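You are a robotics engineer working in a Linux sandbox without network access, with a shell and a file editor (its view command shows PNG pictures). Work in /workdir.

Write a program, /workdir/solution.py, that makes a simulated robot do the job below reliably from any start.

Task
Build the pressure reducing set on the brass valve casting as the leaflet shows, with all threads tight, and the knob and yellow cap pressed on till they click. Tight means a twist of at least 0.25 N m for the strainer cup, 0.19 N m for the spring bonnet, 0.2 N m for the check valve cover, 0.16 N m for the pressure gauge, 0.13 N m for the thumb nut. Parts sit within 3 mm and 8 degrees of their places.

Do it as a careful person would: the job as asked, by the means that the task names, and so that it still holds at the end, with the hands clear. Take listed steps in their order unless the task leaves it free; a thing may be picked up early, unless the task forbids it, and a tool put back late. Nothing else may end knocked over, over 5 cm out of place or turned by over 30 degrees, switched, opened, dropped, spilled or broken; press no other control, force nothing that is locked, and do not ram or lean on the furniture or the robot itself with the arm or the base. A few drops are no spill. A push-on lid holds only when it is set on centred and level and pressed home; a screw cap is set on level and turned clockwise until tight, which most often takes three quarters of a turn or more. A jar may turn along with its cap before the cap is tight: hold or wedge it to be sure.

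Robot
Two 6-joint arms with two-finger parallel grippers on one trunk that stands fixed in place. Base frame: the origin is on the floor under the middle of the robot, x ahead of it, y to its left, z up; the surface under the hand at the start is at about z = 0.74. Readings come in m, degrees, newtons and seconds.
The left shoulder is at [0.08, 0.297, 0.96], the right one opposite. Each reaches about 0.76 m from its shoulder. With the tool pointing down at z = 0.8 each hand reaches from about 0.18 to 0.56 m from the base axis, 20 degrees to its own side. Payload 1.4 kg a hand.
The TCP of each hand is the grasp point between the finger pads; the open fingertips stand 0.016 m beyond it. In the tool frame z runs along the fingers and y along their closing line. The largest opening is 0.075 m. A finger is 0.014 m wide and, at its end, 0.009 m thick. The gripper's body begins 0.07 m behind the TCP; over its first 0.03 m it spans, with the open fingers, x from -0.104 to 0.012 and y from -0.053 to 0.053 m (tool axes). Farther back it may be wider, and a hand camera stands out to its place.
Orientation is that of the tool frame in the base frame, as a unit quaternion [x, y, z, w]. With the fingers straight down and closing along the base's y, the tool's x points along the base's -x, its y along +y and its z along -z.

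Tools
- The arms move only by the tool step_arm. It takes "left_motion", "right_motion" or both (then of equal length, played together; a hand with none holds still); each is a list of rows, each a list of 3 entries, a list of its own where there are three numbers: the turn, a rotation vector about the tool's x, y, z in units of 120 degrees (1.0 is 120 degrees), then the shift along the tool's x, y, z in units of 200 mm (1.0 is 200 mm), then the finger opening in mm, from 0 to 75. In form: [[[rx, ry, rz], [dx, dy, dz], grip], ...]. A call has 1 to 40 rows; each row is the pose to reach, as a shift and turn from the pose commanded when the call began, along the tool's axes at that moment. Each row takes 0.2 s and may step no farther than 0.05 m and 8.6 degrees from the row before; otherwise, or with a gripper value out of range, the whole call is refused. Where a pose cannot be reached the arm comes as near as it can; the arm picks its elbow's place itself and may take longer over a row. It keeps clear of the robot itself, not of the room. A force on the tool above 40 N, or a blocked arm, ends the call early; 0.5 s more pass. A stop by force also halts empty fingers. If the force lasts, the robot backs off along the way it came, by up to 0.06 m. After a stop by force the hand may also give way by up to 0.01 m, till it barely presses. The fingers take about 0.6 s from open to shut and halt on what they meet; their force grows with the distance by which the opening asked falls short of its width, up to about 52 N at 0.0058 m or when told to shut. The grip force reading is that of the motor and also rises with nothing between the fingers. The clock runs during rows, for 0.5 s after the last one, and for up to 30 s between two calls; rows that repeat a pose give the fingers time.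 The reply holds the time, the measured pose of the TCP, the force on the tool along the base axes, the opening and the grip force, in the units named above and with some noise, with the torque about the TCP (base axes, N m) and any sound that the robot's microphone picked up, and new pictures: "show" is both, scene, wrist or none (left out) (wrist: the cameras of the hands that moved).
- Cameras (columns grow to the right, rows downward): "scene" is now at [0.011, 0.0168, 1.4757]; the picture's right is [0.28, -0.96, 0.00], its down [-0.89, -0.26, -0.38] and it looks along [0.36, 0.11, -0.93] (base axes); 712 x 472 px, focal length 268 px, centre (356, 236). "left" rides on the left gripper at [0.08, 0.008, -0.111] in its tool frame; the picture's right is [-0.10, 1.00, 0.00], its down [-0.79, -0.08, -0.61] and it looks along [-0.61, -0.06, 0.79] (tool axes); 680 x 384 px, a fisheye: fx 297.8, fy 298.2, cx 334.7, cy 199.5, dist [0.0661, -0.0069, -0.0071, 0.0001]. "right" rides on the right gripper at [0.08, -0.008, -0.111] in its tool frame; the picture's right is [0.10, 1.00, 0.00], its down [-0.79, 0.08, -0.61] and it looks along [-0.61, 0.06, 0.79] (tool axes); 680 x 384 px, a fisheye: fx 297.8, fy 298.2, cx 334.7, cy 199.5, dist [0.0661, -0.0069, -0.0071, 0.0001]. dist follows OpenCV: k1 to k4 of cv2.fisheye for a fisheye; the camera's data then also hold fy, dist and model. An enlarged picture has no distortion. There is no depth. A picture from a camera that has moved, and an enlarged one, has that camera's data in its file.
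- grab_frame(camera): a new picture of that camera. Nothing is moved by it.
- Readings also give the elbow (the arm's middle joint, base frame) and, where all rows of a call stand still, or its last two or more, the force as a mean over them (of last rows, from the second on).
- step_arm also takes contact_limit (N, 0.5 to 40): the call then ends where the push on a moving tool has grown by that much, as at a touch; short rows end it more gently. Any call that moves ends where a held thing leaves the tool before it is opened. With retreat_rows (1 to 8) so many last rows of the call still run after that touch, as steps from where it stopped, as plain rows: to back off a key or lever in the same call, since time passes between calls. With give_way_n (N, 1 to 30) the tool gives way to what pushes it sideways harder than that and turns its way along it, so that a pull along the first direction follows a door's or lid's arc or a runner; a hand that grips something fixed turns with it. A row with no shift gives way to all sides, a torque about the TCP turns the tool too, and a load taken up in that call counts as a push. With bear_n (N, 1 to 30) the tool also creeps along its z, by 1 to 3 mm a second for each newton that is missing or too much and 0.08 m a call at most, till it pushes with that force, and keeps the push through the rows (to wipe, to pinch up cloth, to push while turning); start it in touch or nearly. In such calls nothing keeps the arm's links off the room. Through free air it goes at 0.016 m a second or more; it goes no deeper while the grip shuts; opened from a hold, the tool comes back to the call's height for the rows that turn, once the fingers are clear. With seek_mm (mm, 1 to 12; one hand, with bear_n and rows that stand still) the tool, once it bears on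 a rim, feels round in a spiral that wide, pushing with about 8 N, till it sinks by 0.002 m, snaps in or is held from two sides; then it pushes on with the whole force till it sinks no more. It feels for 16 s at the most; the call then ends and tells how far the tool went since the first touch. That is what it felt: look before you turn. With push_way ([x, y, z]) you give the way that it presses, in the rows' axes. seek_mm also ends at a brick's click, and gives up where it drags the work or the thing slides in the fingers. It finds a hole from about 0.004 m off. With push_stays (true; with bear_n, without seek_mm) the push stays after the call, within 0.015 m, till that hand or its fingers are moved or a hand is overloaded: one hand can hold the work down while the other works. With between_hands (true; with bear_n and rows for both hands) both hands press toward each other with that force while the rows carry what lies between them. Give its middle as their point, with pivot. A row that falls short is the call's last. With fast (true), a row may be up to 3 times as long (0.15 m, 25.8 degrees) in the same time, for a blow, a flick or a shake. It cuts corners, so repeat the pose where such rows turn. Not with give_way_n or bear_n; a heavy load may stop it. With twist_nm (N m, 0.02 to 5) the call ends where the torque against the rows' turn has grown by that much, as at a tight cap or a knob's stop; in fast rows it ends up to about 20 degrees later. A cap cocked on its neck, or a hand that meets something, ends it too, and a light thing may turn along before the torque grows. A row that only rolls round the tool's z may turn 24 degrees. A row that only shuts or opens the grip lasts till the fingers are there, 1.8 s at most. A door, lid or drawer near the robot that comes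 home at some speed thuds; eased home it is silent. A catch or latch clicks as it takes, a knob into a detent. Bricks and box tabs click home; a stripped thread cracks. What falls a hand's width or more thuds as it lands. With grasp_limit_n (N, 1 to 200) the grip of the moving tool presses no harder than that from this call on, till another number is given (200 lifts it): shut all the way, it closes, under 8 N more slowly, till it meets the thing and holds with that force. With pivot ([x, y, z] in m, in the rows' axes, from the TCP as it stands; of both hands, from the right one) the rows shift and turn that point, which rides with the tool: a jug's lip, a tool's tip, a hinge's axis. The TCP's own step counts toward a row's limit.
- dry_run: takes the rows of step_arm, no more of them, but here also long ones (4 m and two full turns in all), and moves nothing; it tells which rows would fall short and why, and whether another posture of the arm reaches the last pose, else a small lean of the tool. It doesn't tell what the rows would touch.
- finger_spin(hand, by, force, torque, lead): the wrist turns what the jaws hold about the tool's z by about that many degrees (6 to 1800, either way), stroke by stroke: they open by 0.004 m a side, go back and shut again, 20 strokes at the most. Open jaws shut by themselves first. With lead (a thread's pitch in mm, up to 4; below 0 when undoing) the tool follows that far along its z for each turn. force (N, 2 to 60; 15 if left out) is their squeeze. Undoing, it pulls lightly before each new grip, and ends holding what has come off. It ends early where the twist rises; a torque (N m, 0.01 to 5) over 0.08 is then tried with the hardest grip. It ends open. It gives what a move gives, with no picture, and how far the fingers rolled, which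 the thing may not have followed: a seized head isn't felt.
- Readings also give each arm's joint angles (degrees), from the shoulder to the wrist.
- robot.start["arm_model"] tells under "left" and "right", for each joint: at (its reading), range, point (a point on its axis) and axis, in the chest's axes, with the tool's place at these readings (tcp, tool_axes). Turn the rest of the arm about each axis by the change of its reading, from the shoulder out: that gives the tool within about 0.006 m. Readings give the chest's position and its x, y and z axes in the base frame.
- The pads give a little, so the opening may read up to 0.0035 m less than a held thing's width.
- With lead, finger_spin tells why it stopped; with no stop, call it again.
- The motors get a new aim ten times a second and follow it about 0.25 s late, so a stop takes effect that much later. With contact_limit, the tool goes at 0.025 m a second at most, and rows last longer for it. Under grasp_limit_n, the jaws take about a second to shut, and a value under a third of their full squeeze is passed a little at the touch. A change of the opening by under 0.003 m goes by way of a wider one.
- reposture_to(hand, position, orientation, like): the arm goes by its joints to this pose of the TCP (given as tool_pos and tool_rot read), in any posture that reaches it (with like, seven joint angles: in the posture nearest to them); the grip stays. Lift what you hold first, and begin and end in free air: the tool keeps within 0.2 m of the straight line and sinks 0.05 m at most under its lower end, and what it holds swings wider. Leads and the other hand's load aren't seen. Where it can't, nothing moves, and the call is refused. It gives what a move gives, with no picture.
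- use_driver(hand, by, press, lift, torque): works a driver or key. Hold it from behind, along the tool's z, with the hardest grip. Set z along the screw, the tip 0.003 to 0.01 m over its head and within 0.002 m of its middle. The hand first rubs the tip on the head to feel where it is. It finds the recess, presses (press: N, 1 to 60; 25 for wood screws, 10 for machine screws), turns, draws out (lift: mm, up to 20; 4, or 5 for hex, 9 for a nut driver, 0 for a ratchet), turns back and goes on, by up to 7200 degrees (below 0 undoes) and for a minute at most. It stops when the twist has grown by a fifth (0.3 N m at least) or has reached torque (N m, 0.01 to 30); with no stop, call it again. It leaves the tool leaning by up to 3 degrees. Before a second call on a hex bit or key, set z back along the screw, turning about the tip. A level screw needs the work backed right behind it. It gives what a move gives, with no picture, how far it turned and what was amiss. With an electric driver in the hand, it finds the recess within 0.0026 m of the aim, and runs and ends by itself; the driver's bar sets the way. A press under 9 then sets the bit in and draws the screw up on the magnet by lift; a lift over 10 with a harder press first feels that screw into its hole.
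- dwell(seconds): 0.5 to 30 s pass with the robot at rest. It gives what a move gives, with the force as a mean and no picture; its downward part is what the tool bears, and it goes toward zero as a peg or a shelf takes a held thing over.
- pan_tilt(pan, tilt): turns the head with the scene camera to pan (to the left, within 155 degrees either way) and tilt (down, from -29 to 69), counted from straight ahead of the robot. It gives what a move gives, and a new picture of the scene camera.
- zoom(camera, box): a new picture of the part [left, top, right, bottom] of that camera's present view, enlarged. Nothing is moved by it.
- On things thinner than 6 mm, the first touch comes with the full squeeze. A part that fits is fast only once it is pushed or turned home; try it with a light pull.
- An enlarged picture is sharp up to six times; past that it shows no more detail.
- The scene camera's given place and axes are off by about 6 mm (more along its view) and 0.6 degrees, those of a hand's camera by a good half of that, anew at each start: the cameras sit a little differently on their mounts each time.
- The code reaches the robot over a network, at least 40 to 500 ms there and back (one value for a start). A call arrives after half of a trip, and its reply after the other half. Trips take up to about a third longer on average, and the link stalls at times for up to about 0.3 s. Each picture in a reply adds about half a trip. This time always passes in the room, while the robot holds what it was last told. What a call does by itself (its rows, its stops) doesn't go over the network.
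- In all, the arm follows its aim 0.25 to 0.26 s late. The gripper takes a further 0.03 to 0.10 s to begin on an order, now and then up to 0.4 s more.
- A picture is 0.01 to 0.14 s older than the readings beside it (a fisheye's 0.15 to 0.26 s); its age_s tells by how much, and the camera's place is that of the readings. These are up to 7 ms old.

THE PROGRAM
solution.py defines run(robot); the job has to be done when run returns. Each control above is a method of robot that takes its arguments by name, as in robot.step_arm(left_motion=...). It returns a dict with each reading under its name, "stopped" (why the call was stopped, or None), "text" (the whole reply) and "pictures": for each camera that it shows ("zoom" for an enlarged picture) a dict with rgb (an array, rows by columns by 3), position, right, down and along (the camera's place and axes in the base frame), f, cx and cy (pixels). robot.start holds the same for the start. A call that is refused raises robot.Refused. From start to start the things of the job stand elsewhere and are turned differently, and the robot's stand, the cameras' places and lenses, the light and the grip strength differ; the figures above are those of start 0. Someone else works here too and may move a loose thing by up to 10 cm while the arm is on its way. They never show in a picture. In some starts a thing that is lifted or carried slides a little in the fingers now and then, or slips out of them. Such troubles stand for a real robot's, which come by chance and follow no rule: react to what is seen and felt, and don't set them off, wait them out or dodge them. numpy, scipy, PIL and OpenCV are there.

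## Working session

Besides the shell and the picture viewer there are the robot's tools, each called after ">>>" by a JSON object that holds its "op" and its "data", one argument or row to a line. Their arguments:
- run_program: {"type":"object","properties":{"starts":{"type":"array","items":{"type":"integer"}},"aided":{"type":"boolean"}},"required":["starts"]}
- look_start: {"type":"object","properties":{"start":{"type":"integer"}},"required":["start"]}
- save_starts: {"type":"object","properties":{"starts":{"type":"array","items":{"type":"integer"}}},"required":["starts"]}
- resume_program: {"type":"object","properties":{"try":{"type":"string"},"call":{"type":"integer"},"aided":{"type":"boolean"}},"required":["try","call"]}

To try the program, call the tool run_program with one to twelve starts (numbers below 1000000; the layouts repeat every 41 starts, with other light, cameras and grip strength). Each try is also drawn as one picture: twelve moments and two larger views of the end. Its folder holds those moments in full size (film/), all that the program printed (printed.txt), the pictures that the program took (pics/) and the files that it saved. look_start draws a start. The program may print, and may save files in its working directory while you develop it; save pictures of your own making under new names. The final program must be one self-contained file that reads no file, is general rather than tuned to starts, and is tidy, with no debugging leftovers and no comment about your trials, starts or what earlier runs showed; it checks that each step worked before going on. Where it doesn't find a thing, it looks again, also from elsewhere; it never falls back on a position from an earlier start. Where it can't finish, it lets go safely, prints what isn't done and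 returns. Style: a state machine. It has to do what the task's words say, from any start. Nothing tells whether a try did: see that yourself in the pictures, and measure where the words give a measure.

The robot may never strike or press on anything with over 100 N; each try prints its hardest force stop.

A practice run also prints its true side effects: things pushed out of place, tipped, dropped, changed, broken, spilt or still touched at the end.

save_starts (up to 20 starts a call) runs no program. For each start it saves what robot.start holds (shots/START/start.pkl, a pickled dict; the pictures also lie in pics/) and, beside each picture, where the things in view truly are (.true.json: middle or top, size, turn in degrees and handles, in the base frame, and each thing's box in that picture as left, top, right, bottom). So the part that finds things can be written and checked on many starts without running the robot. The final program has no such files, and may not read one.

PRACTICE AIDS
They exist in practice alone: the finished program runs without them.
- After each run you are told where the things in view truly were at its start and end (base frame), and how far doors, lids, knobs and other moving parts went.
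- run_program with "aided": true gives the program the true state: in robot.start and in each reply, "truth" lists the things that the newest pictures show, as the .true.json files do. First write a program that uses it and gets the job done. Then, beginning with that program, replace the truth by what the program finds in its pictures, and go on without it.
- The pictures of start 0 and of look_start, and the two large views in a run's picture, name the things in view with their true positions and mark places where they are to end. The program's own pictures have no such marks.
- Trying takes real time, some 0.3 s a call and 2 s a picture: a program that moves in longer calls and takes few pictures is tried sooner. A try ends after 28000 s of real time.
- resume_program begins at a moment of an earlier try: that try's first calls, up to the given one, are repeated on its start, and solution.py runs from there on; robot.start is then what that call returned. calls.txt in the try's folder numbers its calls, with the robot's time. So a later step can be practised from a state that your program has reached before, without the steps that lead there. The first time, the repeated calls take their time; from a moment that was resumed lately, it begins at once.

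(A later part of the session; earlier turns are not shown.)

```bash
cd /workdir; cat src/a_geom.py src/b_bench.py src/c_arm.py
```

```text
"""Builds the pressure reducing set on the brass valve casting."""
import heapq
import itertools
import re
from functools import cached_property, lru_cache, partial

import cv2
import numpy as np

cv2.setNumThreads(1)

MM = 0.001
DEG = np.pi / 180
UP = np.array([0.0, 0.0, 1.0])
TABLE_Z = 0.74
DOWN = np.diag([-1.0, 1.0, -1.0])


class Trouble(Exception):
    """A step did not work out; the state machine decides what comes next."""


# ---------------------------------------------------------------- geometry

def norm(v):
    return np.sqrt(np.sum(np.square(v), axis=-1))


def unit(v):
    v = np.asarray(v, float)
    return v / (norm(v)[..., None] + 1e-12)


def cross(a, b):
    a, b = np.asarray(a), np.asarray(b)
    return np.stack([a[..., 1] * b[..., 2] - a[..., 2] * b[..., 1],
                     a[..., 2] * b[..., 0] - a[..., 0] * b[..., 2],
                     a[..., 0] * b[..., 1] - a[..., 1] * b[..., 0]], -1)


def rot(vector):
    return cv2.Rodrigues(np.asarray(vector, float))[0]


def rotvec(R):
    axis = np.array([R[2, 1] - R[1, 2], R[0, 2] - R[2, 0], R[1, 0] - R[0, 1]]) / 2
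    sine, cosine = norm(axis), (np.trace(R) - 1) / 2
    if cosine < -0.99:
        return cv2.Rodrigues(R)[0].ravel()
    return axis * (np.arctan2(sine, cosine) / sine if sine > 1e-9 else 1.0)


def rot_z(angle):
    return rot(UP * angle)


def rot_between(a, b):
    """The smallest rotation that takes direction a to direction b."""
    axis = cross(a, b)
    if norm(axis) < 1e-9:
        return np.eye(3) if a @ b > 0 else rot(np.pi * across(a))
    return rot(unit(axis) * np.arctan2(norm(axis), a @ b))


def across(a):
    return unit(cross(a, [1.0, 0, 0] if abs(a[0]) < 0.8 else [0, 1.0, 0]))


def angle_between(a, b):
    return np.arctan2(norm(cross(a, b)), a @ b)


def heading(angle):
    return np.array([np.cos(angle), np.sin(angle), 0.0])


def azimuth(v):
    return np.arctan2(v[1], v[0])


def wrap(angle):
    return (angle + np.pi) % (2 * np.pi) - np.pi


def at_height(point, z):
    return np.array([point[0], point[1], z])


def from_quaternion(q):
    q = unit(q)
    return rot(unit(q[:3]) * 2 * np.arctan2(norm(q[:3]), q[3]))


def to_quaternion(R):
    vector = rotvec(R)
    return np.r_[unit(vector) * np.sin(norm(vector) / 2), np.cos(norm(vector) / 2)]


def gauss_newton(residual, x, step, rounds=3):
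    """Least squares by finite differences; gives the solution and its information matrix."""
    for _ in range(rounds):
        r = residual(x)
        J = np.stack([(residual(x + d) - r) / s for d, s in zip(np.diag(step), step)], 1)
        info = J.T @ J
        x = x - np.linalg.solve(info, J.T @ r)
    return x, info


# ---------------------------------------------------------------- pictures

class View:
    """A picture with the pose and lens of the camera that took it."""

    def __init__(self, picture):
        self.rgb = np.ascontiguousarray(picture["rgb"])
        self.p = np.array(picture["position"], float)
        u, _, vt = np.linalg.svd(np.array([picture[k] for k in ("right", "down", "along")], float).T)
        self.R = u @ vt
        self.f = np.array([picture["f"], picture.get("fy", picture["f"])], float)
        self.centre = np.array([picture["cx"], picture["cy"]], float)
        self.dist = np.array(picture["dist"]) if picture.get("model") == "fisheye" else None
        self.size = np.array(self.rgb.shape[1::-1])
        self.cache = {}

    def posed(self, p, R):
        other = object.__new__(View)
        other.__dict__.update(self.__dict__, p=p, R=R)
        return other

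    def _stretch(self, angle):
        k, a2 = self.dist, angle * angle
        return 1 + a2 * (k[0] + a2 * (k[1] + a2 * (k[2] + a2 * k[3])))

    def project(self, points):
        d = (points - self.p) @ self.R
        if self.dist is None:
            return self.centre + self.f * d[..., :2] / np.maximum(d[..., 2:], 1e-6)
        r = norm(d[..., :2]) + 1e-12
        angle = np.minimum(np.arctan2(r, d[..., 2]), 1.5)
        return self.centre + self.f * d[..., :2] * (angle * self._stretch(angle) / r)[..., None]

    def ray(self, pixels):
        xy = (np.asarray(pixels, float) - self.centre) / self.f
        if self.dist is None:
            return unit(np.concatenate([xy, np.ones_like(xy[..., :1])], -1)) @ self.R.T
        r = norm(xy)[..., None] + 1e-12
        angle = r
        for _ in range(8):
            angle = r / self._stretch(angle)
        return np.concatenate([xy / r * np.sin(angle), np.cos(angle)], -1) @ self.R.T

    def on_plane(self, pixels, z):
        return hit_plane(self.p, self.ray(pixels), z)

    def shows(self, pixels, margin=0):
        return np.all((pixels >= margin) & (pixels <= self.size - 1 - margin), axis=-1)

    def scale(self, point):
        """Pixels per metre at that point."""
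        d = point - self.p
        return self.f[0] / (norm(d) if self.dist is not None else max(d @ self.R[:, 2], 1e-3))


def hit_plane(origin, rays, z):
    return origin + rays * ((z - origin[2]) / np.minimum(rays[..., 2:], -1e-6))


def sample(image, pixels):
    """Bilinear samples at an array of pixels; zero outside the picture."""
    flat = np.asarray(pixels, np.float32).reshape(-1, 2)
    count = len(flat)
    flat = np.concatenate([flat, np.zeros((-count % 256 + 256, 2), np.float32)]).reshape(-1, 256, 2)
    values = cv2.remap(image, flat, None, cv2.INTER_LINEAR)
    return values.reshape(-1, *image.shape[2:])[:count].reshape(pixels.shape[:-1] + image.shape[2:])


def blur(image, sigma):
    return cv2.GaussianBlur(image, (0, 0), sigma)


def shrink(mask, size):
    return cv2.erode(mask.astype(np.uint8), np.ones((size, size), np.uint8)) > 0


def grow(mask, size):
    return cv2.dilate(mask.astype(np.uint8), cv2.getStructuringElement(cv2.MORPH_ELLIPSE, (size, size))) > 0


def tone(view, sigma):
    """The picture on a scale where edges weigh much the same in light and in shade."""
    sigma = max(0.6, round(sigma * 2) / 2)
    if view.cache.get("sigma") != sigma:
        view.cache.update(sigma=sigma, tone=blur(np.sqrt(view.rgb.astype(np.float32) + 8), sigma))
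    return view.cache["tone"]


def find_edges(view, points, tangents, reach, usable=None):
    """Looks across each model edge for the picture's edge.

    Gives the edge pixels, their normals and their weights.
    """
    pixels = view.project(points)
    along = unit(view.project(points + 1e-4 * tangents) - pixels)
    normals = along[:, ::-1] * [1, -1]
    reach = max(reach * view.scale(points.mean(0)), 2.0)
    step = max(0.5, reach / 10)
    offsets = np.arange(-12, 13) * step
    line = pixels[:, None] + offsets[:, None] * normals[:, None]
    image = tone(view, 0.8 * step)
    strip = sum(sample(image, line + k * max(step, 1.2) * along[:, None]) for k in (-1, 0, 1)) / 3
    slope = norm(strip[:, 2:] - strip[:, :-2]) * max(0.8 * step, 1.0) / step
    peak = (slope[:, 1:-1] >= slope[:, :-2]) & (slope[:, 1:-1] > slope[:, 2:])
    merit = peak * np.sqrt(slope[:, 1:-1]) * np.exp(-(offsets[2:-2] / reach) ** 2 * 1.5)
    best = merit.argmax(1) + 1
    before, top, after = (slope[np.arange(len(best)), best + k] for k in (-1, 0, 1))
    fraction = np.clip(0.5 * (before - after) / (before - 2 * top + after - 1e-9), -0.5, 0.5)
    found = pixels + (offsets[best + 1] + fraction * step)[:, None] * normals
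    weight = np.clip((top - 0.15) / 0.6, 0, 1) * (merit.max(1) > 0) * view.shows(pixels, reach + 3)
    if usable is not None:
        weight = weight * usable(pixels)
    return found, normals, weight


def fit_edges(model, x, sigma, reaches, noise=0.4 * MM):
    """Moves the parameters x till the model's edges lie on the pictures' edges.

    model(x) gives a list of (place, tangents, usable), where place(x) gives a view and the
    edge points for parameters near x. sigma is how far each parameter may be from its first value.
    Gives the parameters, the share of edges that were met, and the parameters' deviations.
    """
    start, sigma = np.array(x, float), np.array(sigma, float)
    x, steps = start, np.diag(np.minimum(sigma, 0.01) * 0.01)
    for reach in reaches:
        rows, gaps, weights = [], [], []
        for place, tangents, usable in model(x):
            view, points = place(x)
            if not len(points):
                continue
            found, normals, weight = find_edges(view, points, tangents, reach, usable)
            pixels, scale = view.project(points), view.scale(points.mean(0))
            moved = [place(x + d) for d in steps]
            rows.append(np.stack([np.sum((v.project(X) - pixels) * normals, 1) for v, X in moved], 1)
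                        / np.diag(steps) / scale)
            gaps.append(np.sum((found - pixels) * normals, 1) / scale)
            seen = view.shows(pixels, 4) & (usable(pixels) > 0 if usable else True)
            weights.append(np.where(seen, weight, -1))
        if not rows:
            return x, 0.0, sigma
        J, gap, weight = np.concatenate(rows), np.concatenate(gaps), np.concatenate(weights)
        change = np.zeros(len(x))
        for width in (0.7, 0.4, 0.3, 0.3):
            w = np.maximum(weight, 0) / (1 + ((gap - J @ change) / (width * reach)) ** 2) ** 2 / noise ** 2
            info = (J.T * w) @ J + np.diag(sigma ** -2)
            change = np.linalg.solve(info, (J.T * w) @ gap + (start - x) / sigma ** 2)
        x = x + change
    met = np.maximum(weight, 0) * np.exp(-((gap - J @ change) / (0.6 * reaches[-1])) ** 2)
    return x, met.sum() / max(np.sum(weight >= 0), 1), np.sqrt(np.diag(np.linalg.inv(info)))


# ---------------------------------------------------------------- the bench as the head camera sees it

BOARD_SIZE = np.array([0.264, 0.34])
BOARD_Z = 0.754
WORK_AREA = (-0.197, -0.625, 0.315)
MAP_ORIGIN = np.array([0.10, -0.70])
MAP_SHAPE = (720, 1400)


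def plane_grid(origin, shape, step, z):
    x, y = (np.arange(n, dtype=np.float32) * step + o for n, o in zip(shape, origin))
    return np.stack([*np.meshgrid(x, y, indexing="ij"), np.full(shape, z, np.float32)], -1)


def in_strips(function, grid):
    """Works through a large grid a few rows at a time, to spare memory."""
    return np.concatenate([function(grid[k:k + 64]).astype(np.float32) for k in range(0, len(grid), 64)])


def warp(image, view, grid):
    return cv2.remap(image, in_strips(view.project, grid), None, cv2.INTER_LINEAR)


def mat_mask(rgb):
    r, g, b = np.moveaxis(blur(rgb, 1).astype(np.float32) + 1, -1, 0)
    return (g > 1.07 * r) & (g < 1.9 * r) & (g > 0.95 * b) & (g < 1.6 * b) & (g > 22)


def wood_mask(rgb):
    r, g, b = np.moveaxis(blur(rgb, 1).astype(np.float32) + 1, -1, 0)
    return (r > 0.995 * g) & (r > 1.22 * b) & (r < 1.7 * g) & (r > 70)


class Board:
    """The kit board, whose known size also tells the head camera's height and tilt."""

    def __init__(self, centre, yaw):
        self.centre, self.yaw = at_height(centre, BOARD_Z), yaw

    def to_world(self, local):
        return self.centre + np.asarray(local) @ rot_z(self.yaw).T

    def outside(self, points):
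        """Distance beyond the board's outline; negative over the board."""
        return np.max(np.abs(self.to_local(points)[..., :2]) - BOARD_SIZE / 2, axis=-1)

    def to_local(self, points):
        return (points - self.centre) @ rot_z(self.yaw)

    def in_work_area(self, points):
        local = self.to_local(points)
        return (local[..., 0] > WORK_AREA[0]) & (local[..., 1] > WORK_AREA[1]) & (local[..., 1] < WORK_AREA[2])


def match_pattern(vote, origin, step, boxes, degrees):
    """Where a pattern of weighted boxes fits a map of votes best: the share met, the place and the yaw."""
    reach = max(norm(np.abs(np.array(box[:2])).max(0)) for box in boxes)
    grid = plane_grid([-step * int(reach / step)] * 2, [2 * int(reach / step) + 1] * 2, step, 0)
    best = (-np.inf,)
    for yaw in np.asarray(degrees) * DEG:
        local = (grid @ rot_z(yaw))[..., :2]
        pattern = sum(weight * np.all((local > low) & (local < high), -1) for low, high, weight in boxes)
        score = cv2.filter2D(vote, -1, (pattern / np.abs(pattern).sum()).astype(np.float32),
                             borderType=cv2.BORDER_CONSTANT)
        _, top, _, (column, row) = cv2.minMaxLoc(score)
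        if top > best[0]:
            best = (top, origin[:2] + step * np.array([row, column]), yaw)
    return best


def outline_board(tiles):
    """The board's rough place: where a rectangle of its size holds most wood."""
    step, half = 2 * MM, BOARD_SIZE / 2
    grid = plane_grid(MAP_ORIGIN, np.array(MAP_SHAPE) // 2, step, BOARD_Z)
    vote = sum(warp(wood_mask(view.rgb).astype(np.float32) - mat_mask(view.rgb), view, grid) for view in tiles)
    share, centre, yaw = match_pattern(np.clip(vote, -1, 1), MAP_ORIGIN, step,
                                       [(-half, half, 2), (-half - 8 * MM, half + 8 * MM, -1)], np.arange(-12, 13, 1.5))
    if share < 0.4:
        raise Trouble("the kit board was not found")
    return Board(centre, yaw)


def fit_board(tiles):
    """Gives the board and the correction (rise, turn) of the head camera's pose."""
    rough = outline_board(tiles)
    eye = rot_z(-rough.yaw) @ (tiles[0].p - rough.centre)
    points, tangents = [], []
    for axis, sign in itertools.product((0, 1), (-1, 1)):
        line = np.zeros((70, 3))
        line[:, axis] = sign * BOARD_SIZE[axis] / 2
        line[:, 1 - axis] = np.linspace(-0.48, 0.48, 70) * BOARD_SIZE[1 - axis]
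        if sign * (eye[axis] - line[0, axis]) > 0:
            line[:, 2] = TABLE_Z - BOARD_Z
        points.append(line)
        tangents.append(np.tile(np.eye(3)[1 - axis], (70, 1)))
    points, tangents = np.concatenate(points), np.concatenate(tangents)
    entries = []
    for view in tiles:
        seen = view.shows(view.project(rough.to_world(points)), 25)
        rgb = view.rgb.astype(np.float32) + 4
        warmth = np.clip(110 + 600 * np.log(rgb[..., :1] / rgb[..., 1:2]), 0, 120)
        warm = view.posed(view.p, view.R)
        warm.rgb, warm.cache = np.repeat(warmth.astype(np.uint8), 3, 2), {}

        def place(x, warm=warm, local=points[seen]):
            board = Board(rough.centre[:2] + x[:2], rough.yaw + x[2])
            return warm.posed(warm.p + UP * x[3], rot([x[4], x[5], 0]) @ warm.R), board.to_world(local)

        entries.append((place, tangents[seen] @ rot_z(rough.yaw).T, None))
    x, share, _ = fit_edges(lambda x: entries, np.zeros(6), [0.03, 0.03, 0.05, 0.01, 0.01, 0.01],
                            np.array([12, 8, 5, 3, 2, 1.2, 1.0]) * MM)
    if share < 0.35:
        raise Trouble("the kit board's edges were not found")
    return Board(rough.centre[:2] + x[:2], rough.yaw + x[2]), x[3], rot([x[4], x[5], 0])


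def mat_texture(view, grid):
    """The fine mottling of the bench mat on a 1 mm grid, and where the mat is seen."""
    if "mottle" not in view.cache:
        light = np.log(view.rgb.astype(np.float32) @ np.float32([0.3, 0.55, 0.15]) + 4)
        view.cache["mottle"] = np.dstack([blur(light, 0.6), shrink(mat_mask(view.rgb), 5)])
< truncated lines 381-444 >
...f locate(self, view, searches):
        """The view at its true pose and the information on that pose (shift, turn), or None."""
        for search in searches:
            seen, true = self.match(view, search)
            if len(seen) < 10:
                return None
            rays = seen - view.p
            slant = np.clip(0.2 / norm(rays), 0.4, 1.0)
            gaps = (true - seen)[:, :2]
            support = np.sum(norm(gaps[:, None] - gaps) < 0.25 * search * MM, axis=1)
            x = np.r_[gaps[support.argmax()], 0, 0, 0, 0]

            def miss(x):
                return (hit_plane(view.p + x[:3], rays @ rot(x[3:]).T, TABLE_Z) - true)[:, :2]

            for width in np.array([0.3, 0.2, 0.1, 0.06]) * search * MM + 0.4 * MM:
                weight = slant / (1 + (norm(miss(x)) / width) ** 2) / (0.7 * MM)
                x, info = gauss_newton(
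                    lambda x: np.r_[(miss(x) * weight[:, None]).ravel(), x / 0.05], x, np.full(6, 1e-5), 1)
            view = view.posed(view.p + x[:3], rot(x[3:]) @ view.R)
        good = norm(miss(x)) < 1.0 * MM
        return (view, info) if good.sum() >= max(10, 0.5 * len(good)) else None


# ---------------------------------------------------------------- the arms

SIDE = {"left": 1, "right": -1}
SHOULDER_Z, SHOULDER_OUT = 0.96, 0.02
UPPER_ARM, FOREARM, FOREARM_BEND = 0.264, np.hypot(0.245, 0.06), np.arctan2(0.06, 0.245)
WRIST_LINK, HAND_LINK, HAND_OFFSET = 0.0739, 0.1664, 0.044
JOINT_LOW = np.array([-140, -88, 2, -88, -88, -118]) * DEG
JOINT_HIGH = np.array([140, 118, 175, 88, 88, 118]) * DEG
FRICTION_LAG = np.array([0.25, 0.78, 0.60, 0.40, 0.36, 0.38]) * DEG
WEIGHT_LAG = np.array([0, 0.08, -0.2, 0.1, 0, 0]) * DEG
JOINT_PLAY = 0.25 * DEG
OPEN = 75.0


def base_of(hand):
    return np.array([0.06, 0.3 * SIDE[hand], SHOULDER_Z])


def forward(hand, q):
    """The tool's pose at these joint angles, and the places of elbow, wrist and hand."""
    out, side = heading(q[0]), heading(q[0] + np.pi / 2)

    def link(angle):
        return np.sin(angle) * out + np.cos(angle) * UP

    pitch = q[1] + q[2] + q[3]
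    elbow = base_of(hand) + SHOULDER_OUT * out + UPPER_ARM * link(q[1])
    wrist = elbow + FOREARM * link(q[1] + q[2] - FOREARM_BEND)
    centre = wrist + WRIST_LINK * link(pitch)
    z = np.cos(q[4]) * link(pitch) + np.sin(q[4]) * side
    back = link(pitch + np.pi / 2)
    x = np.cos(q[5]) * back + np.sin(q[5]) * cross(z, back)
    return centre + HAND_LINK * z + HAND_OFFSET * x, np.array([x, cross(z, x), z]).T, (elbow, wrist, centre)


def inverse(hand, p, R):
    """Joint angles for tool poses (arrays allowed); NaN where the arm is too short."""
    x, z = R[..., :, 0], R[..., :, 2]
    centre = p - HAND_LINK * z - HAND_OFFSET * x - base_of(hand)
    yaw = np.arctan2(centre[..., 1], centre[..., 0])
    out = np.stack([np.cos(yaw), np.sin(yaw), 0 * yaw], -1)
    pitch = np.arctan2(np.sum(z * out, -1), z[..., 2]) % (2 * np.pi)
    lean = np.arcsin(np.clip(np.sum(z * cross(UP, out), -1), -1, 1))
    back = np.cos(pitch)[..., None] * out - np.sin(pitch)[..., None] * UP
    roll = np.arctan2(np.sum(x * cross(z, back), -1), np.sum(x * back, -1))
    far = norm(centre[..., :2]) - SHOULDER_OUT - WRIST_LINK * np.sin(pitch)
    high = centre[..., 2] - WRIST_LINK * np.cos(pitch)
    cosine = (far ** 2 + high ** 2 - UPPER_ARM ** 2 - FOREARM ** 2) / (2 * UPPER_ARM * FOREARM)
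    bend = np.arccos(np.where(np.abs(cosine) <= 1, cosine, np.nan))
    shoulder = np.arctan2(far, high) - np.arctan2(FOREARM * np.sin(bend), UPPER_ARM + FOREARM * np.cos(bend))
    elbow = bend + FOREARM_BEND
    return np.stack([yaw, shoulder, elbow, pitch - shoulder - elbow, lean, roll], -1)


def joint_room(q):
    """The least angle left to any joint's limit or to the stretched arm; negative beyond."""
    room = np.minimum(np.min(np.minimum(q - JOINT_LOW, JOINT_HIGH - q), -1),
                      (q[..., 2] - FOREARM_BEND - 12 * DEG) / 3)
    return np.where(np.isnan(room), -1.0, room)


class ArmModel:
    """Learns where the hand truly is from what the motors read.

    Its parameters are joint offsets, flex under weight, play, and the mounts of base and hand.
    """

    SIGMA = np.r_[[0.03] * 6, [0.003] * 4, [0.002] * 6, [0.012, 0.012, 0.004], [0.008] * 3,
                  [0.002] * 3, [0.005] * 3]
    PLAY_GUESS = np.array([-0.06, -0.1, -0.08, -0.17, -0.07, -0.05]) * DEG

    def __init__(self, hand):
        self.hand = hand
        self.x = np.zeros(len(self.SIGMA))
        self.x[10:16] = self.PLAY_GUESS
        self.info = np.diag(self.SIGMA ** -2.0)
        self.nudge = None

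    def weight_torques(self, q):
        p, R, (elbow, wrist, centre) = forward(self.hand, q)
        out, shoulder = heading(q[0]), base_of(self.hand)
        masses = [((shoulder + elbow) / 2, 1.2), ((elbow + wrist) / 2, 1.0), (centre, 0.4),
                  (centre + 0.07 * R[:, 2], 0.8)]
        torques = [sum(9.8 * m * (c - joint) @ out for c, m in masses[k:])
                   for k, joint in enumerate((shoulder, elbow, wrist))]
        return np.array(torques + [-0.55 * np.sin(q[4])])

    def predict(self, x, q, play, torques):
        bent = q + x[:6] + x[10:16] * play
        bent[1:5] += x[6:10] * torques
        p, R, _ = forward(self.hand, bent)
        base, tilt = base_of(self.hand), rot(x[19:22])
        return base + x[16:19] + tilt @ (p + R @ x[22:25] - base), tilt @ R @ rot(x[25:28])

    def pose(self, q, play):
        p, R = self.predict(self.x, q, play, self.weight_torques(q))
        if self.nudge is None:
            return p, R
        where, shift, turn = self.nudge
        near = np.exp(-(norm(q - where) / 0.7) ** 2)
        return p + near * shift, rot(near * turn) @ R

    def joints(self, p, R, play):
        """The motor angles that put the hand truly at this pose."""
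        aim_p, aim_R = p, R
        q = inverse(self.hand, p, R)
        for _ in range(4):
            if np.isnan(q).any():
                q = inverse(self.hand, aim_p - 0.03 * unit(at_height(p - base_of(self.hand), 0)), aim_R)
                if np.isnan(q).any():
                    return q
            read_p, read_R, _ = forward(self.hand, q)
            true_p, true_R = self.pose(q, play)
            aim_p, aim_R = read_p + p - true_p, read_R @ true_R.T @ R
            q = inverse(self.hand, aim_p, aim_R)
        return q

    def learn(self, q, play, p, R, covariance):
        """Takes in a measured pose of the hand; covariance is that of its (shift, turn)."""
        torques, old = self.weight_torques(q), self.x

        def miss(x):
            model_p, model_R = self.predict(x, q, play, torques)
            return np.r_[p - model_p, rotvec(R @ model_R.T)]

        scatter = np.diag(np.r_[[0.6 * MM] * 3, [0.1 * DEG] * 3] ** 2)
        whiten = np.linalg.cholesky(np.linalg.inv(covariance + scatter)).T
        prior = np.linalg.cholesky(self.info).T
        self.x, self.info = gauss_newton(lambda x: np.r_[whiten @ miss(x), prior @ (x - old)],
                                         old, np.full(len(old), 1e-6))
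        rest = scatter @ np.linalg.solve(covariance + scatter, miss(self.x))
        self.nudge = (q, rest[:3], rest[3:])


class Arm:
    """One arm, moved in true coordinates.

    The motors' aim is kept as joint angles; it is unknown after a call that the robot steered itself.
    """

    def __init__(self, robot, hand):
        self.robot, self.hand = robot, hand
        self.model = ArmModel(hand)
        self.play = np.zeros(6)
        self.grip, self.clicked = OPEN, False
        self.q = self.aim = None
        self.read(robot.start)
        self.camera = View(robot.start["pictures"][hand])
        p, R, _ = forward(hand, self.q)
        self.mount_p, self.mount_R = R.T @ (self.camera.p - p), R.T @ self.camera.R

    def read(self, reply):
        def value(name):
            return np.array(reply[f"{self.hand}_{name}"], float)

        q = inverse(self.hand, value("tool_pos"), from_quaternion(value("tool_rot")))
        if np.isnan(q).any():
            q = self.q
        if self.q is not None:
            self.play = np.clip(self.play + (q - self.q) / JOINT_PLAY * 2, -1, 1)
        self.q, self.reply = q, reply
        self.force, self.torque = value("contact_force"), value("torque")
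        self.width = float(value("grip_width")) / MM
        self.clicked |= "snap" in str(reply.get("heard"))
        return reply

    @property
    def pose(self):
        return self.model.pose(self.q, self.play)

    def solve(self, p, R):
        q = self.model.joints(p, R, self.play)
        q = self.model.joints(p, R, np.clip(self.play + np.nan_to_num(q - self.q) / JOINT_PLAY * 2, -1, 1))
        if joint_room(q) < 0:
            raise Trouble(f"the {self.hand} arm cannot reach there")
        return q

    def solve_near(self, p, R):
        """As solve, but the tool may lean outward to reach farther."""
        side = cross(unit(at_height(p - base_of(self.hand), 0)), UP)
        for lean in np.arange(0, 50, 4) * DEG:
            q = self.model.joints(p, rot(side * lean) @ R, self.play)
            if joint_room(q) >= 0:
                return q
        raise Trouble(f"the {self.hand} arm cannot reach there")

    def rows(self, aims, grips):
        p0, R0, _ = forward(self.hand, self.q if self.aim is None else self.aim)
        poses = [forward(self.hand, q)[:2] for q in aims]
        return {self.hand + "_motion": [
            [(rotvec(R0.T @ R) / (120 * DEG)).tolist(), (R0.T @ (p - p0) / 0.2).tolist(),
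             float(np.clip(grip, 0, OPEN))] for (p, R), grip in zip(poses, grips)]}

    def blocked(self, postures):
        """Asks the robot which of these postures would meet its own body."""
        aims = [*np.linspace(self.q, postures[0], 7)[1:-1], *postures]
        text = self.robot.dry_run(**self.rows(aims, [self.grip] * len(aims)))["text"]
        short = re.search(r"fall short: row ([\d, ]+)", text)
        return np.isin(np.arange(len(postures)) + 6, [int(row) for row in re.findall(r"\d+", short[1] if short else "")])

    def send(self, aims, **options):
        reply = self.read(self.robot.step_arm(**self.rows(aims, [self.grip] * len(aims)), **options))
        self.aim = None if reply["stopped"] or "bear_n" in options else aims[-1]
        return reply

    def stay(self, rows=1, grip=None, **options):
        """Rows that stand still: to work the fingers, or to let the robot press."""
        self.grip = self.grip if grip is None else grip
        aim = self.aim
        reply = self.send([self.q if aim is None else aim] * rows, **options)
        if aim is None:
            self.aim = None
        return reply

    def twist(self, angle, **options):
        """Adds to the aim a turn about the tool's z, and holds it for a reading."""
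        rows = [[[0, 0, angle / (120 * DEG)], [0, 0, 0], self.grip]] * 3
        self.aim = None
        return self.read(self.robot.step_arm(**{self.hand + "_motion": rows}, **options))

    def relax(self):
        """Takes the load off the joints."""
        self.aim_at(self.q)
        self.aim = self.q if self.aim is None else self.aim

    def aim_at(self, aim):
        """Gives the motors an aim near by, whatever their aim was before."""
        p, R, _ = forward(self.hand, aim)
        reply = self.read(self.robot.reposture_to(
            hand=self.hand, position=p.tolist(), orientation=to_quaternion(R).tolist(),
            like=self.reply[f"{self.hand}_joint angles"]))
        self.aim = None if reply["stopped"] else aim
        return reply

    def rest(self):
        """Lets the joints creep to a halt."""
        self.read(self.robot.dwell(seconds=0.5))

    def lead(self, path):
        """Aims that lead a joint path by the friction, so that the joints follow it."""
        aims, last = [], self.q
        lag = np.zeros(6) if self.aim is None else np.clip(self.aim - self.q, -2 * FRICTION_LAG, 2 * FRICTION_LAG)
        softness = (0.25 + 0.9 * np.exp(-norm(path[-1] - self.q) / (1.5 * DEG))) * DEG
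        for q in path:
            step = q - last
            lag = lag + (WEIGHT_LAG + np.sign(step) * FRICTION_LAG - lag) * (1 - np.exp(-np.abs(step) / softness))
            aims.append(q + lag)
            last = q
        return aims

    def split(self, aims, shift, turn):
        """Adds rows where a step would be too long."""
        rows, last = [], self.aim
        for q in aims:
            for count in itertools.count(1):
                steps = [last + (q - last) * k / count for k in range(count + 1)]
                poses = [forward(self.hand, s) for s in steps]
                if all(norm(b[0] - a[0]) <= shift and norm(rotvec(b[1] @ a[1].T)) <= turn
                       for a, b in zip(poses, poses[1:])):
                    break
            rows += steps[1:]
            last = q
        return rows

    def play_path(self, path, fast=False, grip=None, **options):
        """Follows a joint path; gives the last reply, which tells of any stop."""
        if self.aim is None:
            self.relax()
        reach = 2.2 if fast else 1.0
        rows = self.split(self.lead(path), 0.046 * reach, 8.2 * DEG * reach)
        self.grip = self.grip if grip is None else grip
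        if fast:
            rows.append(rows[-1])
            options["fast"] = True
        for first in range(0, len(rows), 40):
            reply = self.send(rows[first:first + 40], **options)
            if self.aim is None:
                break
        return reply

    def line(self, p, R, step):
        """The joint path of a straight move."""
        p0, R0 = self.pose
        turn = rotvec(R @ R0.T)
        count = int(max(1, np.ceil(norm(p - p0) / step), np.ceil(norm(turn) / (7 * DEG))))
        return [self.solve(p0 + (p - p0) * k / count, rot(turn * k / count) @ R0) for k in range(1, count + 1)]

    def move(self, p, R, step=0.03, **options):
        return self.play_path(self.line(p, R, step), **options)

    def creep(self, q):
        """A short and exact step."""
        return self.aim_at(self.lead([q])[-1])

    def approach(self, p, R, within):
        """Creeps to a pose in free air till it is there, seen from above."""
        for _ in range(4):
            self.creep(self.solve(p, R))
            if norm((self.pose[0] - p) * [1, 1, 0.4]) < within:
                break

    def place_camera(self, view):
        """Gives a picture just taken by this hand's camera its true pose."""
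        p, R = self.pose
        return view.posed(p + R @ self.mount_p, R @ forward(self.hand, self.q)[1].T @ view.R)

    def learn(self, guess, view, info):
        """Takes in a picture whose pose was guessed as one thing and found to be another."""
        p, R = self.pose
        turn = view.R @ guess.R.T
        lever = turn @ (p - guess.p)
        carry = np.eye(6)
        carry[:3, 3:] = cross(np.eye(3), lever).T
        self.model.learn(self.q, self.play, view.p + lever, turn @ R, carry @ np.linalg.inv(info) @ carry.T)
```

```bash
cd /workdir; sed -n 115,192p src/b_bench.py; cat src/d_shapes.py
```

```text
        raise Trouble("the kit board's edges were not found")
    return Board(rough.centre[:2] + x[:2], rough.yaw + x[2]), x[3], rot([x[4], x[5], 0])


def mat_texture(view, grid):
    """The fine mottling of the bench mat on a 1 mm grid, and where the mat is seen."""
    if "mottle" not in view.cache:
        light = np.log(view.rgb.astype(np.float32) @ np.float32([0.3, 0.55, 0.15]) + 4)
        view.cache["mottle"] = np.dstack([blur(light, 0.6), shrink(mat_mask(view.rgb), 5)])
    light, seen = np.moveaxis(warp(view.cache["mottle"], view, grid), -1, 0)
    seen = (seen > 0.99).astype(np.float32)
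    fine, wide = (blur(light * seen, s) / (blur(seen, s) + 1e-4) for s in (1.3, 5))
    return np.clip(fine - wide, -0.05, 0.05) * seen, seen


class MatMap:
    """The mat's mottling, by which a hand camera tells where it truly is."""

    def __init__(self, tiles):
        self.grid = plane_grid(MAP_ORIGIN, MAP_SHAPE, MM, TABLE_Z)
        self.texture = np.zeros(MAP_SHAPE, np.float32)
        self.weight = np.zeros(MAP_SHAPE, np.float32)
        for view in tiles:
            self.add(view)

    def add(self, view):
        corners = view.on_plane(view.size * np.array([[0, 0], [0, 1], [1, 0], [1, 1]]), TABLE_Z)
        part = self.window(corners.min(0), corners.max(0))
        if min(self.weight[part].shape) < 10:
            return
        texture, seen = mat_texture(view, self.grid[part])
        del view.cache["mottle"]
        weight = np.minimum(cv2.distanceTransform(seen.astype(np.uint8), cv2.DIST_L2, 3), 20)
        weight = np.maximum(weight - 2, 0)
        total = self.weight[part] + weight
        self.texture[part] = (self.texture[part] * self.weight[part] + texture * weight) / (total + 1e-6)
        self.weight[part] = total

    @staticmethod
    def window(low, high):
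        first, last = (np.clip((p[:2] - MAP_ORIGIN) / MM, 0, MAP_SHAPE).astype(int) for p in (low, high))
        return slice(first[0], last[0]), slice(first[1], last[1])

    def match(self, view, search, half=16):
        """Patches of the mat: where the view's pose puts them, and where they are."""
        middle = view.on_plane([340, 130], TABLE_Z)
        span = np.clip(1.3 * (view.p[2] - TABLE_Z), 0.2, 0.32)
        part = self.window(middle - span, middle + span)
        grid = self.grid[part]
        if min(grid.shape[:2]) < 50:
            return np.zeros((2, 0, 3))
        texture, seen = mat_texture(view, grid)
        seen = shrink(seen, 5).astype(np.float32)
        texture *= seen
        full = cv2.blur(seen, (2 * half + 1,) * 2) > 0.7
        pitch = int(np.clip(np.sqrt(full.sum() / (60 if search > 10 else 160)), 9, 40))
        pairs, wide = [], half + search
        for i, j in np.argwhere(full[half:-half:pitch, half:-half:pitch]) * pitch + half:
            a, b = i + part[0].start, j + part[1].start
            if min(a, b) < wide or a + wide >= MAP_SHAPE[0] or b + wide >= MAP_SHAPE[1]:
                continue
            score = cv2.matchTemplate(self.texture[a - wide:a + wide + 1, b - wide:b + wide + 1],
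                                      texture[i - half:i + half + 1, j - half:j + half + 1],
                                      cv2.TM_CCOEFF_NORMED)
            _, top, _, (x, y) = cv2.minMaxLoc(score)
            if top < 0.5 or not (0 < x < 2 * search and 0 < y < 2 * search):
                continue
            dx, dy = (0.5 * (lo - hi) / (lo - 2 * top + hi - 1e-9)
                      for lo, hi in (score[y, x - 1:x + 2:2], score[y - 1:y + 2:2, x]))
            pairs.append((grid[i, j], grid[i, j] + MM * np.array([y + dy - search, x + dx - search, 0])))
        return np.array(pairs, float).reshape(-1, 2, 3).transpose(1, 0, 2)

    def locate(self, view, searches):
        """The view at its true pose and the information on that pose (shift, turn), or None."""
        for search in searches:
            seen, true = self.match(view, search)
            if len(seen) < 10:
                return None


# ---------------------------------------------------------------- shapes

class Lathe:
    """A body of revolution about z.

    Its profile's corners are listed anticlockwise as (radius, height) in mm; a third entry gives
    the colour from that corner on.
    """

    CELL, MARGIN = 0.5 * MM, 30 * MM

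    def __init__(self, corners):
        self.colours = []
        for corner in corners:
            self.colours.append(corner[2] if len(corner) > 2 else self.colours[-1])
        self.starts = np.array([corner[:2] for corner in corners]) * MM
        self.ends = np.roll(self.starts, -1, 0)
        self.normals = unit((self.ends - self.starts)[:, ::-1] * [1, -1])
        self.faces = np.flatnonzero(self.starts[:, 0] + self.ends[:, 0] > 0)

    @cached_property
    def field(self):
        radius, height = self.starts.max(0) + self.MARGIN
        grid = np.stack(np.meshgrid(np.arange(0, radius, self.CELL) + 1e-7,
                                    np.arange(-self.MARGIN, height, self.CELL) + 1e-7), -1)
        nearest, inside = np.inf, False
        for a, b in zip(self.starts[self.faces], self.ends[self.faces]):
            along = np.clip((grid - a) @ (b - a) / np.sum((b - a) ** 2), 0, 1)
            nearest = np.minimum(nearest, norm(grid - a - along[..., None] * (b - a)))
            share = (grid[..., 1] - a[1]) / (b[1] - a[1] + 1e-15)
            inside = inside ^ ((share >= 0) & (share < 1) & (a[0] + share * (b[0] - a[0]) > grid[..., 0]))
        return np.minimum(np.where(inside, -nearest, nearest) - self.MARGIN, 0).astype(np.float32)

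    def distance(self, points):
        cells = np.stack([np.hypot(points[..., 0], points[..., 1]), points[..., 2] + self.MARGIN], -1)
        return sample(self.field, cells / self.CELL) + self.MARGIN

    @staticmethod
    def swept(corner, angles):
        r, h, angles = np.broadcast_arrays(corner[..., 0], corner[..., 1], angles)
        return np.stack([r * np.cos(angles), r * np.sin(angles), h], -1)

    def edges(self, eye, spacing):
        points, tangents = [], []
        for k in self.faces:
            a, b, normal = self.starts[k], self.ends[k], self.normals[k]
            if a[0] > 0:
                angles = np.linspace(0, 2 * np.pi, max(8, int(2 * np.pi * a[0] / spacing)), endpoint=False)
                ring = self.swept(a, angles + k)
                seen = np.any([np.sum(self.swept(n, angles + k) * (eye - ring), 1) > 0
                               for n in (normal, self.normals[k - 1])], 0)
                points.append(ring[seen])
                tangents.append(cross(UP, ring[seen]) / a[0])
            count = int(norm(b - a) / spacing)
            if count and normal[0] > 0.1:
                cosine = (a[0] - normal[1] * (eye[2] - a[1]) / normal[0]) / (norm(eye[:2]) + 1e-9)
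                line = a + (b - a) * (np.arange(count)[:, None] + 0.5) / count
                for angle in (azimuth(eye) + np.array([-1, 1]) * np.arccos(cosine) if abs(cosine) < 1 else ()):
                    points.append(self.swept(line, angle))
                    tangents.append(np.tile(self.swept(unit(b - a), angle), (count, 1)))
        return np.concatenate(points), np.concatenate(tangents)

    def skin(self, spacing):
        points, normals, colours = [], [], []
        for k in self.faces:
            a, b = self.starts[k], self.ends[k]
            count = int(np.pi * (a[0] + b[0]) * norm(b - a) / spacing ** 2 + 0.5)
            share, angles = (np.arange(count) + 0.5) / max(count, 1), np.arange(count) * 2.399963
            if abs(b[0] - a[0]) > 1e-6:
                share = (np.sqrt(a[0] ** 2 + share * (b[0] ** 2 - a[0] ** 2)) - a[0]) / (b[0] - a[0])
            points.append(self.swept(a + share[:, None] * (b - a), angles))
            normals.append(self.swept(self.normals[k], angles))
            colours += [self.colours[k]] * count
        return np.concatenate(points), np.concatenate(normals), np.array(colours, int)


class Block:
    """A box between two corners, given in mm."""

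    def __init__(self, low, high, colour):
        self.middle, self.half = (np.add(high, low) / 2 * MM, np.subtract(high, low) / 2 * MM)
        self.colour = colour

    def distance(self, points):
        beyond = np.abs(points - self.middle) - self.half
        return norm(np.maximum(beyond, 0)) + np.minimum(beyond.max(-1), 0)

    def steps(self, axis, spacing):
        count = max(1, int(2 * self.half[axis] / spacing))
        return ((np.arange(count) + 0.5) / count * 2 - 1)[:, None] * self.half[axis] * np.eye(3)[axis]

    def edges(self, eye, spacing):
        points, tangents = [], []
        for axis, *signs in itertools.product(range(3), (-1, 1), (-1, 1)):
            corner = np.insert(signs, axis, 0)
            if np.any(corner * (eye - self.middle) > self.half):
                points.append(self.middle + corner * self.half + self.steps(axis, spacing))
                tangents.append(np.tile(np.eye(3)[axis], (len(points[-1]), 1)))
        return np.concatenate(points), np.concatenate(tangents)

    def skin(self, spacing):
        points, normals = [], []
        for axis, sign in itertools.product(range(3), (-1, 1)):
            normal = sign * np.eye(3)[axis]
            face = self.steps(axis - 1, spacing)[:, None] + self.steps(axis - 2, spacing)
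            points.append(self.middle + normal * self.half + face.reshape(-1, 3))
            normals.append(np.tile(normal, (len(points[-1]), 1)))
        points = np.concatenate(points)
        return points, np.concatenate(normals), np.full(len(points), self.colour)


class Hull:
    """A convex solid, given by its corners in mm; it only hides things."""

    def __init__(self, corners):
        self.corners = np.array(corners, float) * MM
        planes = []
        for a, b, c in itertools.combinations(self.corners, 3):
            for normal in unit(cross(b - a, c - a) * [[1e6], [-1e6]]):
                if norm(normal) > 0.9 and np.max((self.corners - a) @ normal) < 1e-7:
                    planes.append([*normal, -normal @ a])
        self.planes = np.unique(np.round(planes, 5), axis=0)

    def distance(self, points):
        return np.max(points @ self.planes[:, :3].T + self.planes[:, 3], -1)


class Group:
    """Shapes joined rigidly; each piece is a shape, or a shape with its place and turn."""

    def __init__(self, *pieces):
        self.pieces = [Solid(*piece) if isinstance(piece, tuple) else Solid(piece) for piece in pieces]

    def distance(self, points):
        return np.min([piece.distance(points) for piece in self.pieces], 0)

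    def edges(self, eye, spacing):
        return tuple(map(np.concatenate, zip(*[piece.all_edges(eye, spacing) for piece in self.pieces])))

    def skin(self, spacing):
        return tuple(map(np.concatenate, zip(*[piece.skin(spacing) for piece in self.pieces])))


@lru_cache(maxsize=None)
def skin_of(shape, spacing):
    points, normals, colours = shape.skin(spacing)
    outside = shape.distance(points) > -0.2 * MM
    return points[outside], normals[outside], colours[outside]


@lru_cache(maxsize=None)
def ball_of(shape):
    points = shape.corners if isinstance(shape, Hull) else skin_of(shape, 3 * MM)[0]
    middle = (points.min(0) + points.max(0)) / 2
    return middle, norm(points - middle).max() + 2 * MM


class Solid:
    """A shape at a pose."""

    def __init__(self, shape, p=(0, 0, 0), R=np.eye(3)):
        self.shape, self.p, self.R = shape, np.array(p, float), R

    @property
    def axis(self):
        return self.R[:, 2]

    @property
    def middle(self):
        return self.at(ball_of(self.shape)[0])

    @property
    def size(self):
        return ball_of(self.shape)[1]

    def pieces(self):
        if not isinstance(self.shape, Group):
            return [self]
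        return [piece.carried(self.p, self.R) for piece in self.shape.pieces]

    def at(self, local):
        return self.p + np.asarray(local) @ self.R.T

    def local(self, points):
        return (points - self.p) @ self.R

    def carried(self, p, R):
        """The solid after it was given relative to a frame, and that frame is at this pose."""
        return Solid(self.shape, p + R @ self.p, R @ self.R)

    def relative(self, p, R):
        return Solid(self.shape, R.T @ (self.p - p), R.T @ self.R)

    def distance(self, points):
        return self.shape.distance(self.local(points))

    def all_edges(self, eye, spacing):
        points, tangents = self.shape.edges(self.local(eye), spacing)
        return self.at(points), tangents @ self.R.T

    def skin(self, spacing):
        points, normals, colours = skin_of(self.shape, spacing)
        return self.at(points), normals @ self.R.T, colours

    def hides(self, points, eye, margin=-0.15 * MM):
        """Which of the points lie behind this solid."""
        rays, middle, size = unit(eye - points), self.middle, self.size + max(margin, 0)
        along = np.sum((middle - points) * rays, 1)
        half = np.sqrt(np.maximum(size ** 2 - norm(middle - points) ** 2 + along ** 2, 0))
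        near = (half > 0) & (along + half > 0)
        hidden = np.zeros(len(points), bool)
        if near.any():
            first, last = np.maximum(along - half, 0)[near], (along + half)[near]
            depths = first[:, None] + (last - first)[:, None] * np.linspace(0.1, 1, 24) ** 1.7
            hidden[near] = self.distance(points[near, None] + depths[..., None] * rays[near, None]).min(1) < margin
        return hidden

    def edges(self, eye, spacing, others=()):
        """The edges that can be seen from the eye, and their tangents."""
        points, tangents = self.all_edges(eye, spacing)
        seen = ~self.hides(points, eye) & (self.distance(points) > -0.2 * MM)
        for other in others:
            seen[seen] = ~other.hides(points[seen], eye, 0.5 * MM)
        return points[seen], tangents[seen]


def refine(solid, views, shift, turn, reaches, others=(), frame=np.eye(3)):
    """Fits a solid's pose to the pictures' edges.

    shift and turn tell how far the pose may be off, along and about the frame's axes.
    Gives the solid, and the share of its edges that were met.
    """
    middle = solid.middle

    def posed(x):
        R = rot(frame @ x[3:])
        return Solid(solid.shape, middle + frame @ x[:3] + R @ (solid.p - middle), R @ solid.R)

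    def model(x):
        now, entries = posed(x), []
        for view in views:
            points, tangents = now.edges(view.p, max(1.2 * MM, now.size / 50), others)
            entries.append((lambda x, view=view, local=now.local(points): (view, posed(x).at(local)),
                            tangents, None))
        return entries

    sigma = np.maximum(np.r_[np.broadcast_to(shift, 3), np.broadcast_to(turn, 3)], 1e-6)
    x, share, _ = fit_edges(model, np.zeros(6), sigma, np.array(reaches) * MM)
    return posed(x), share
```

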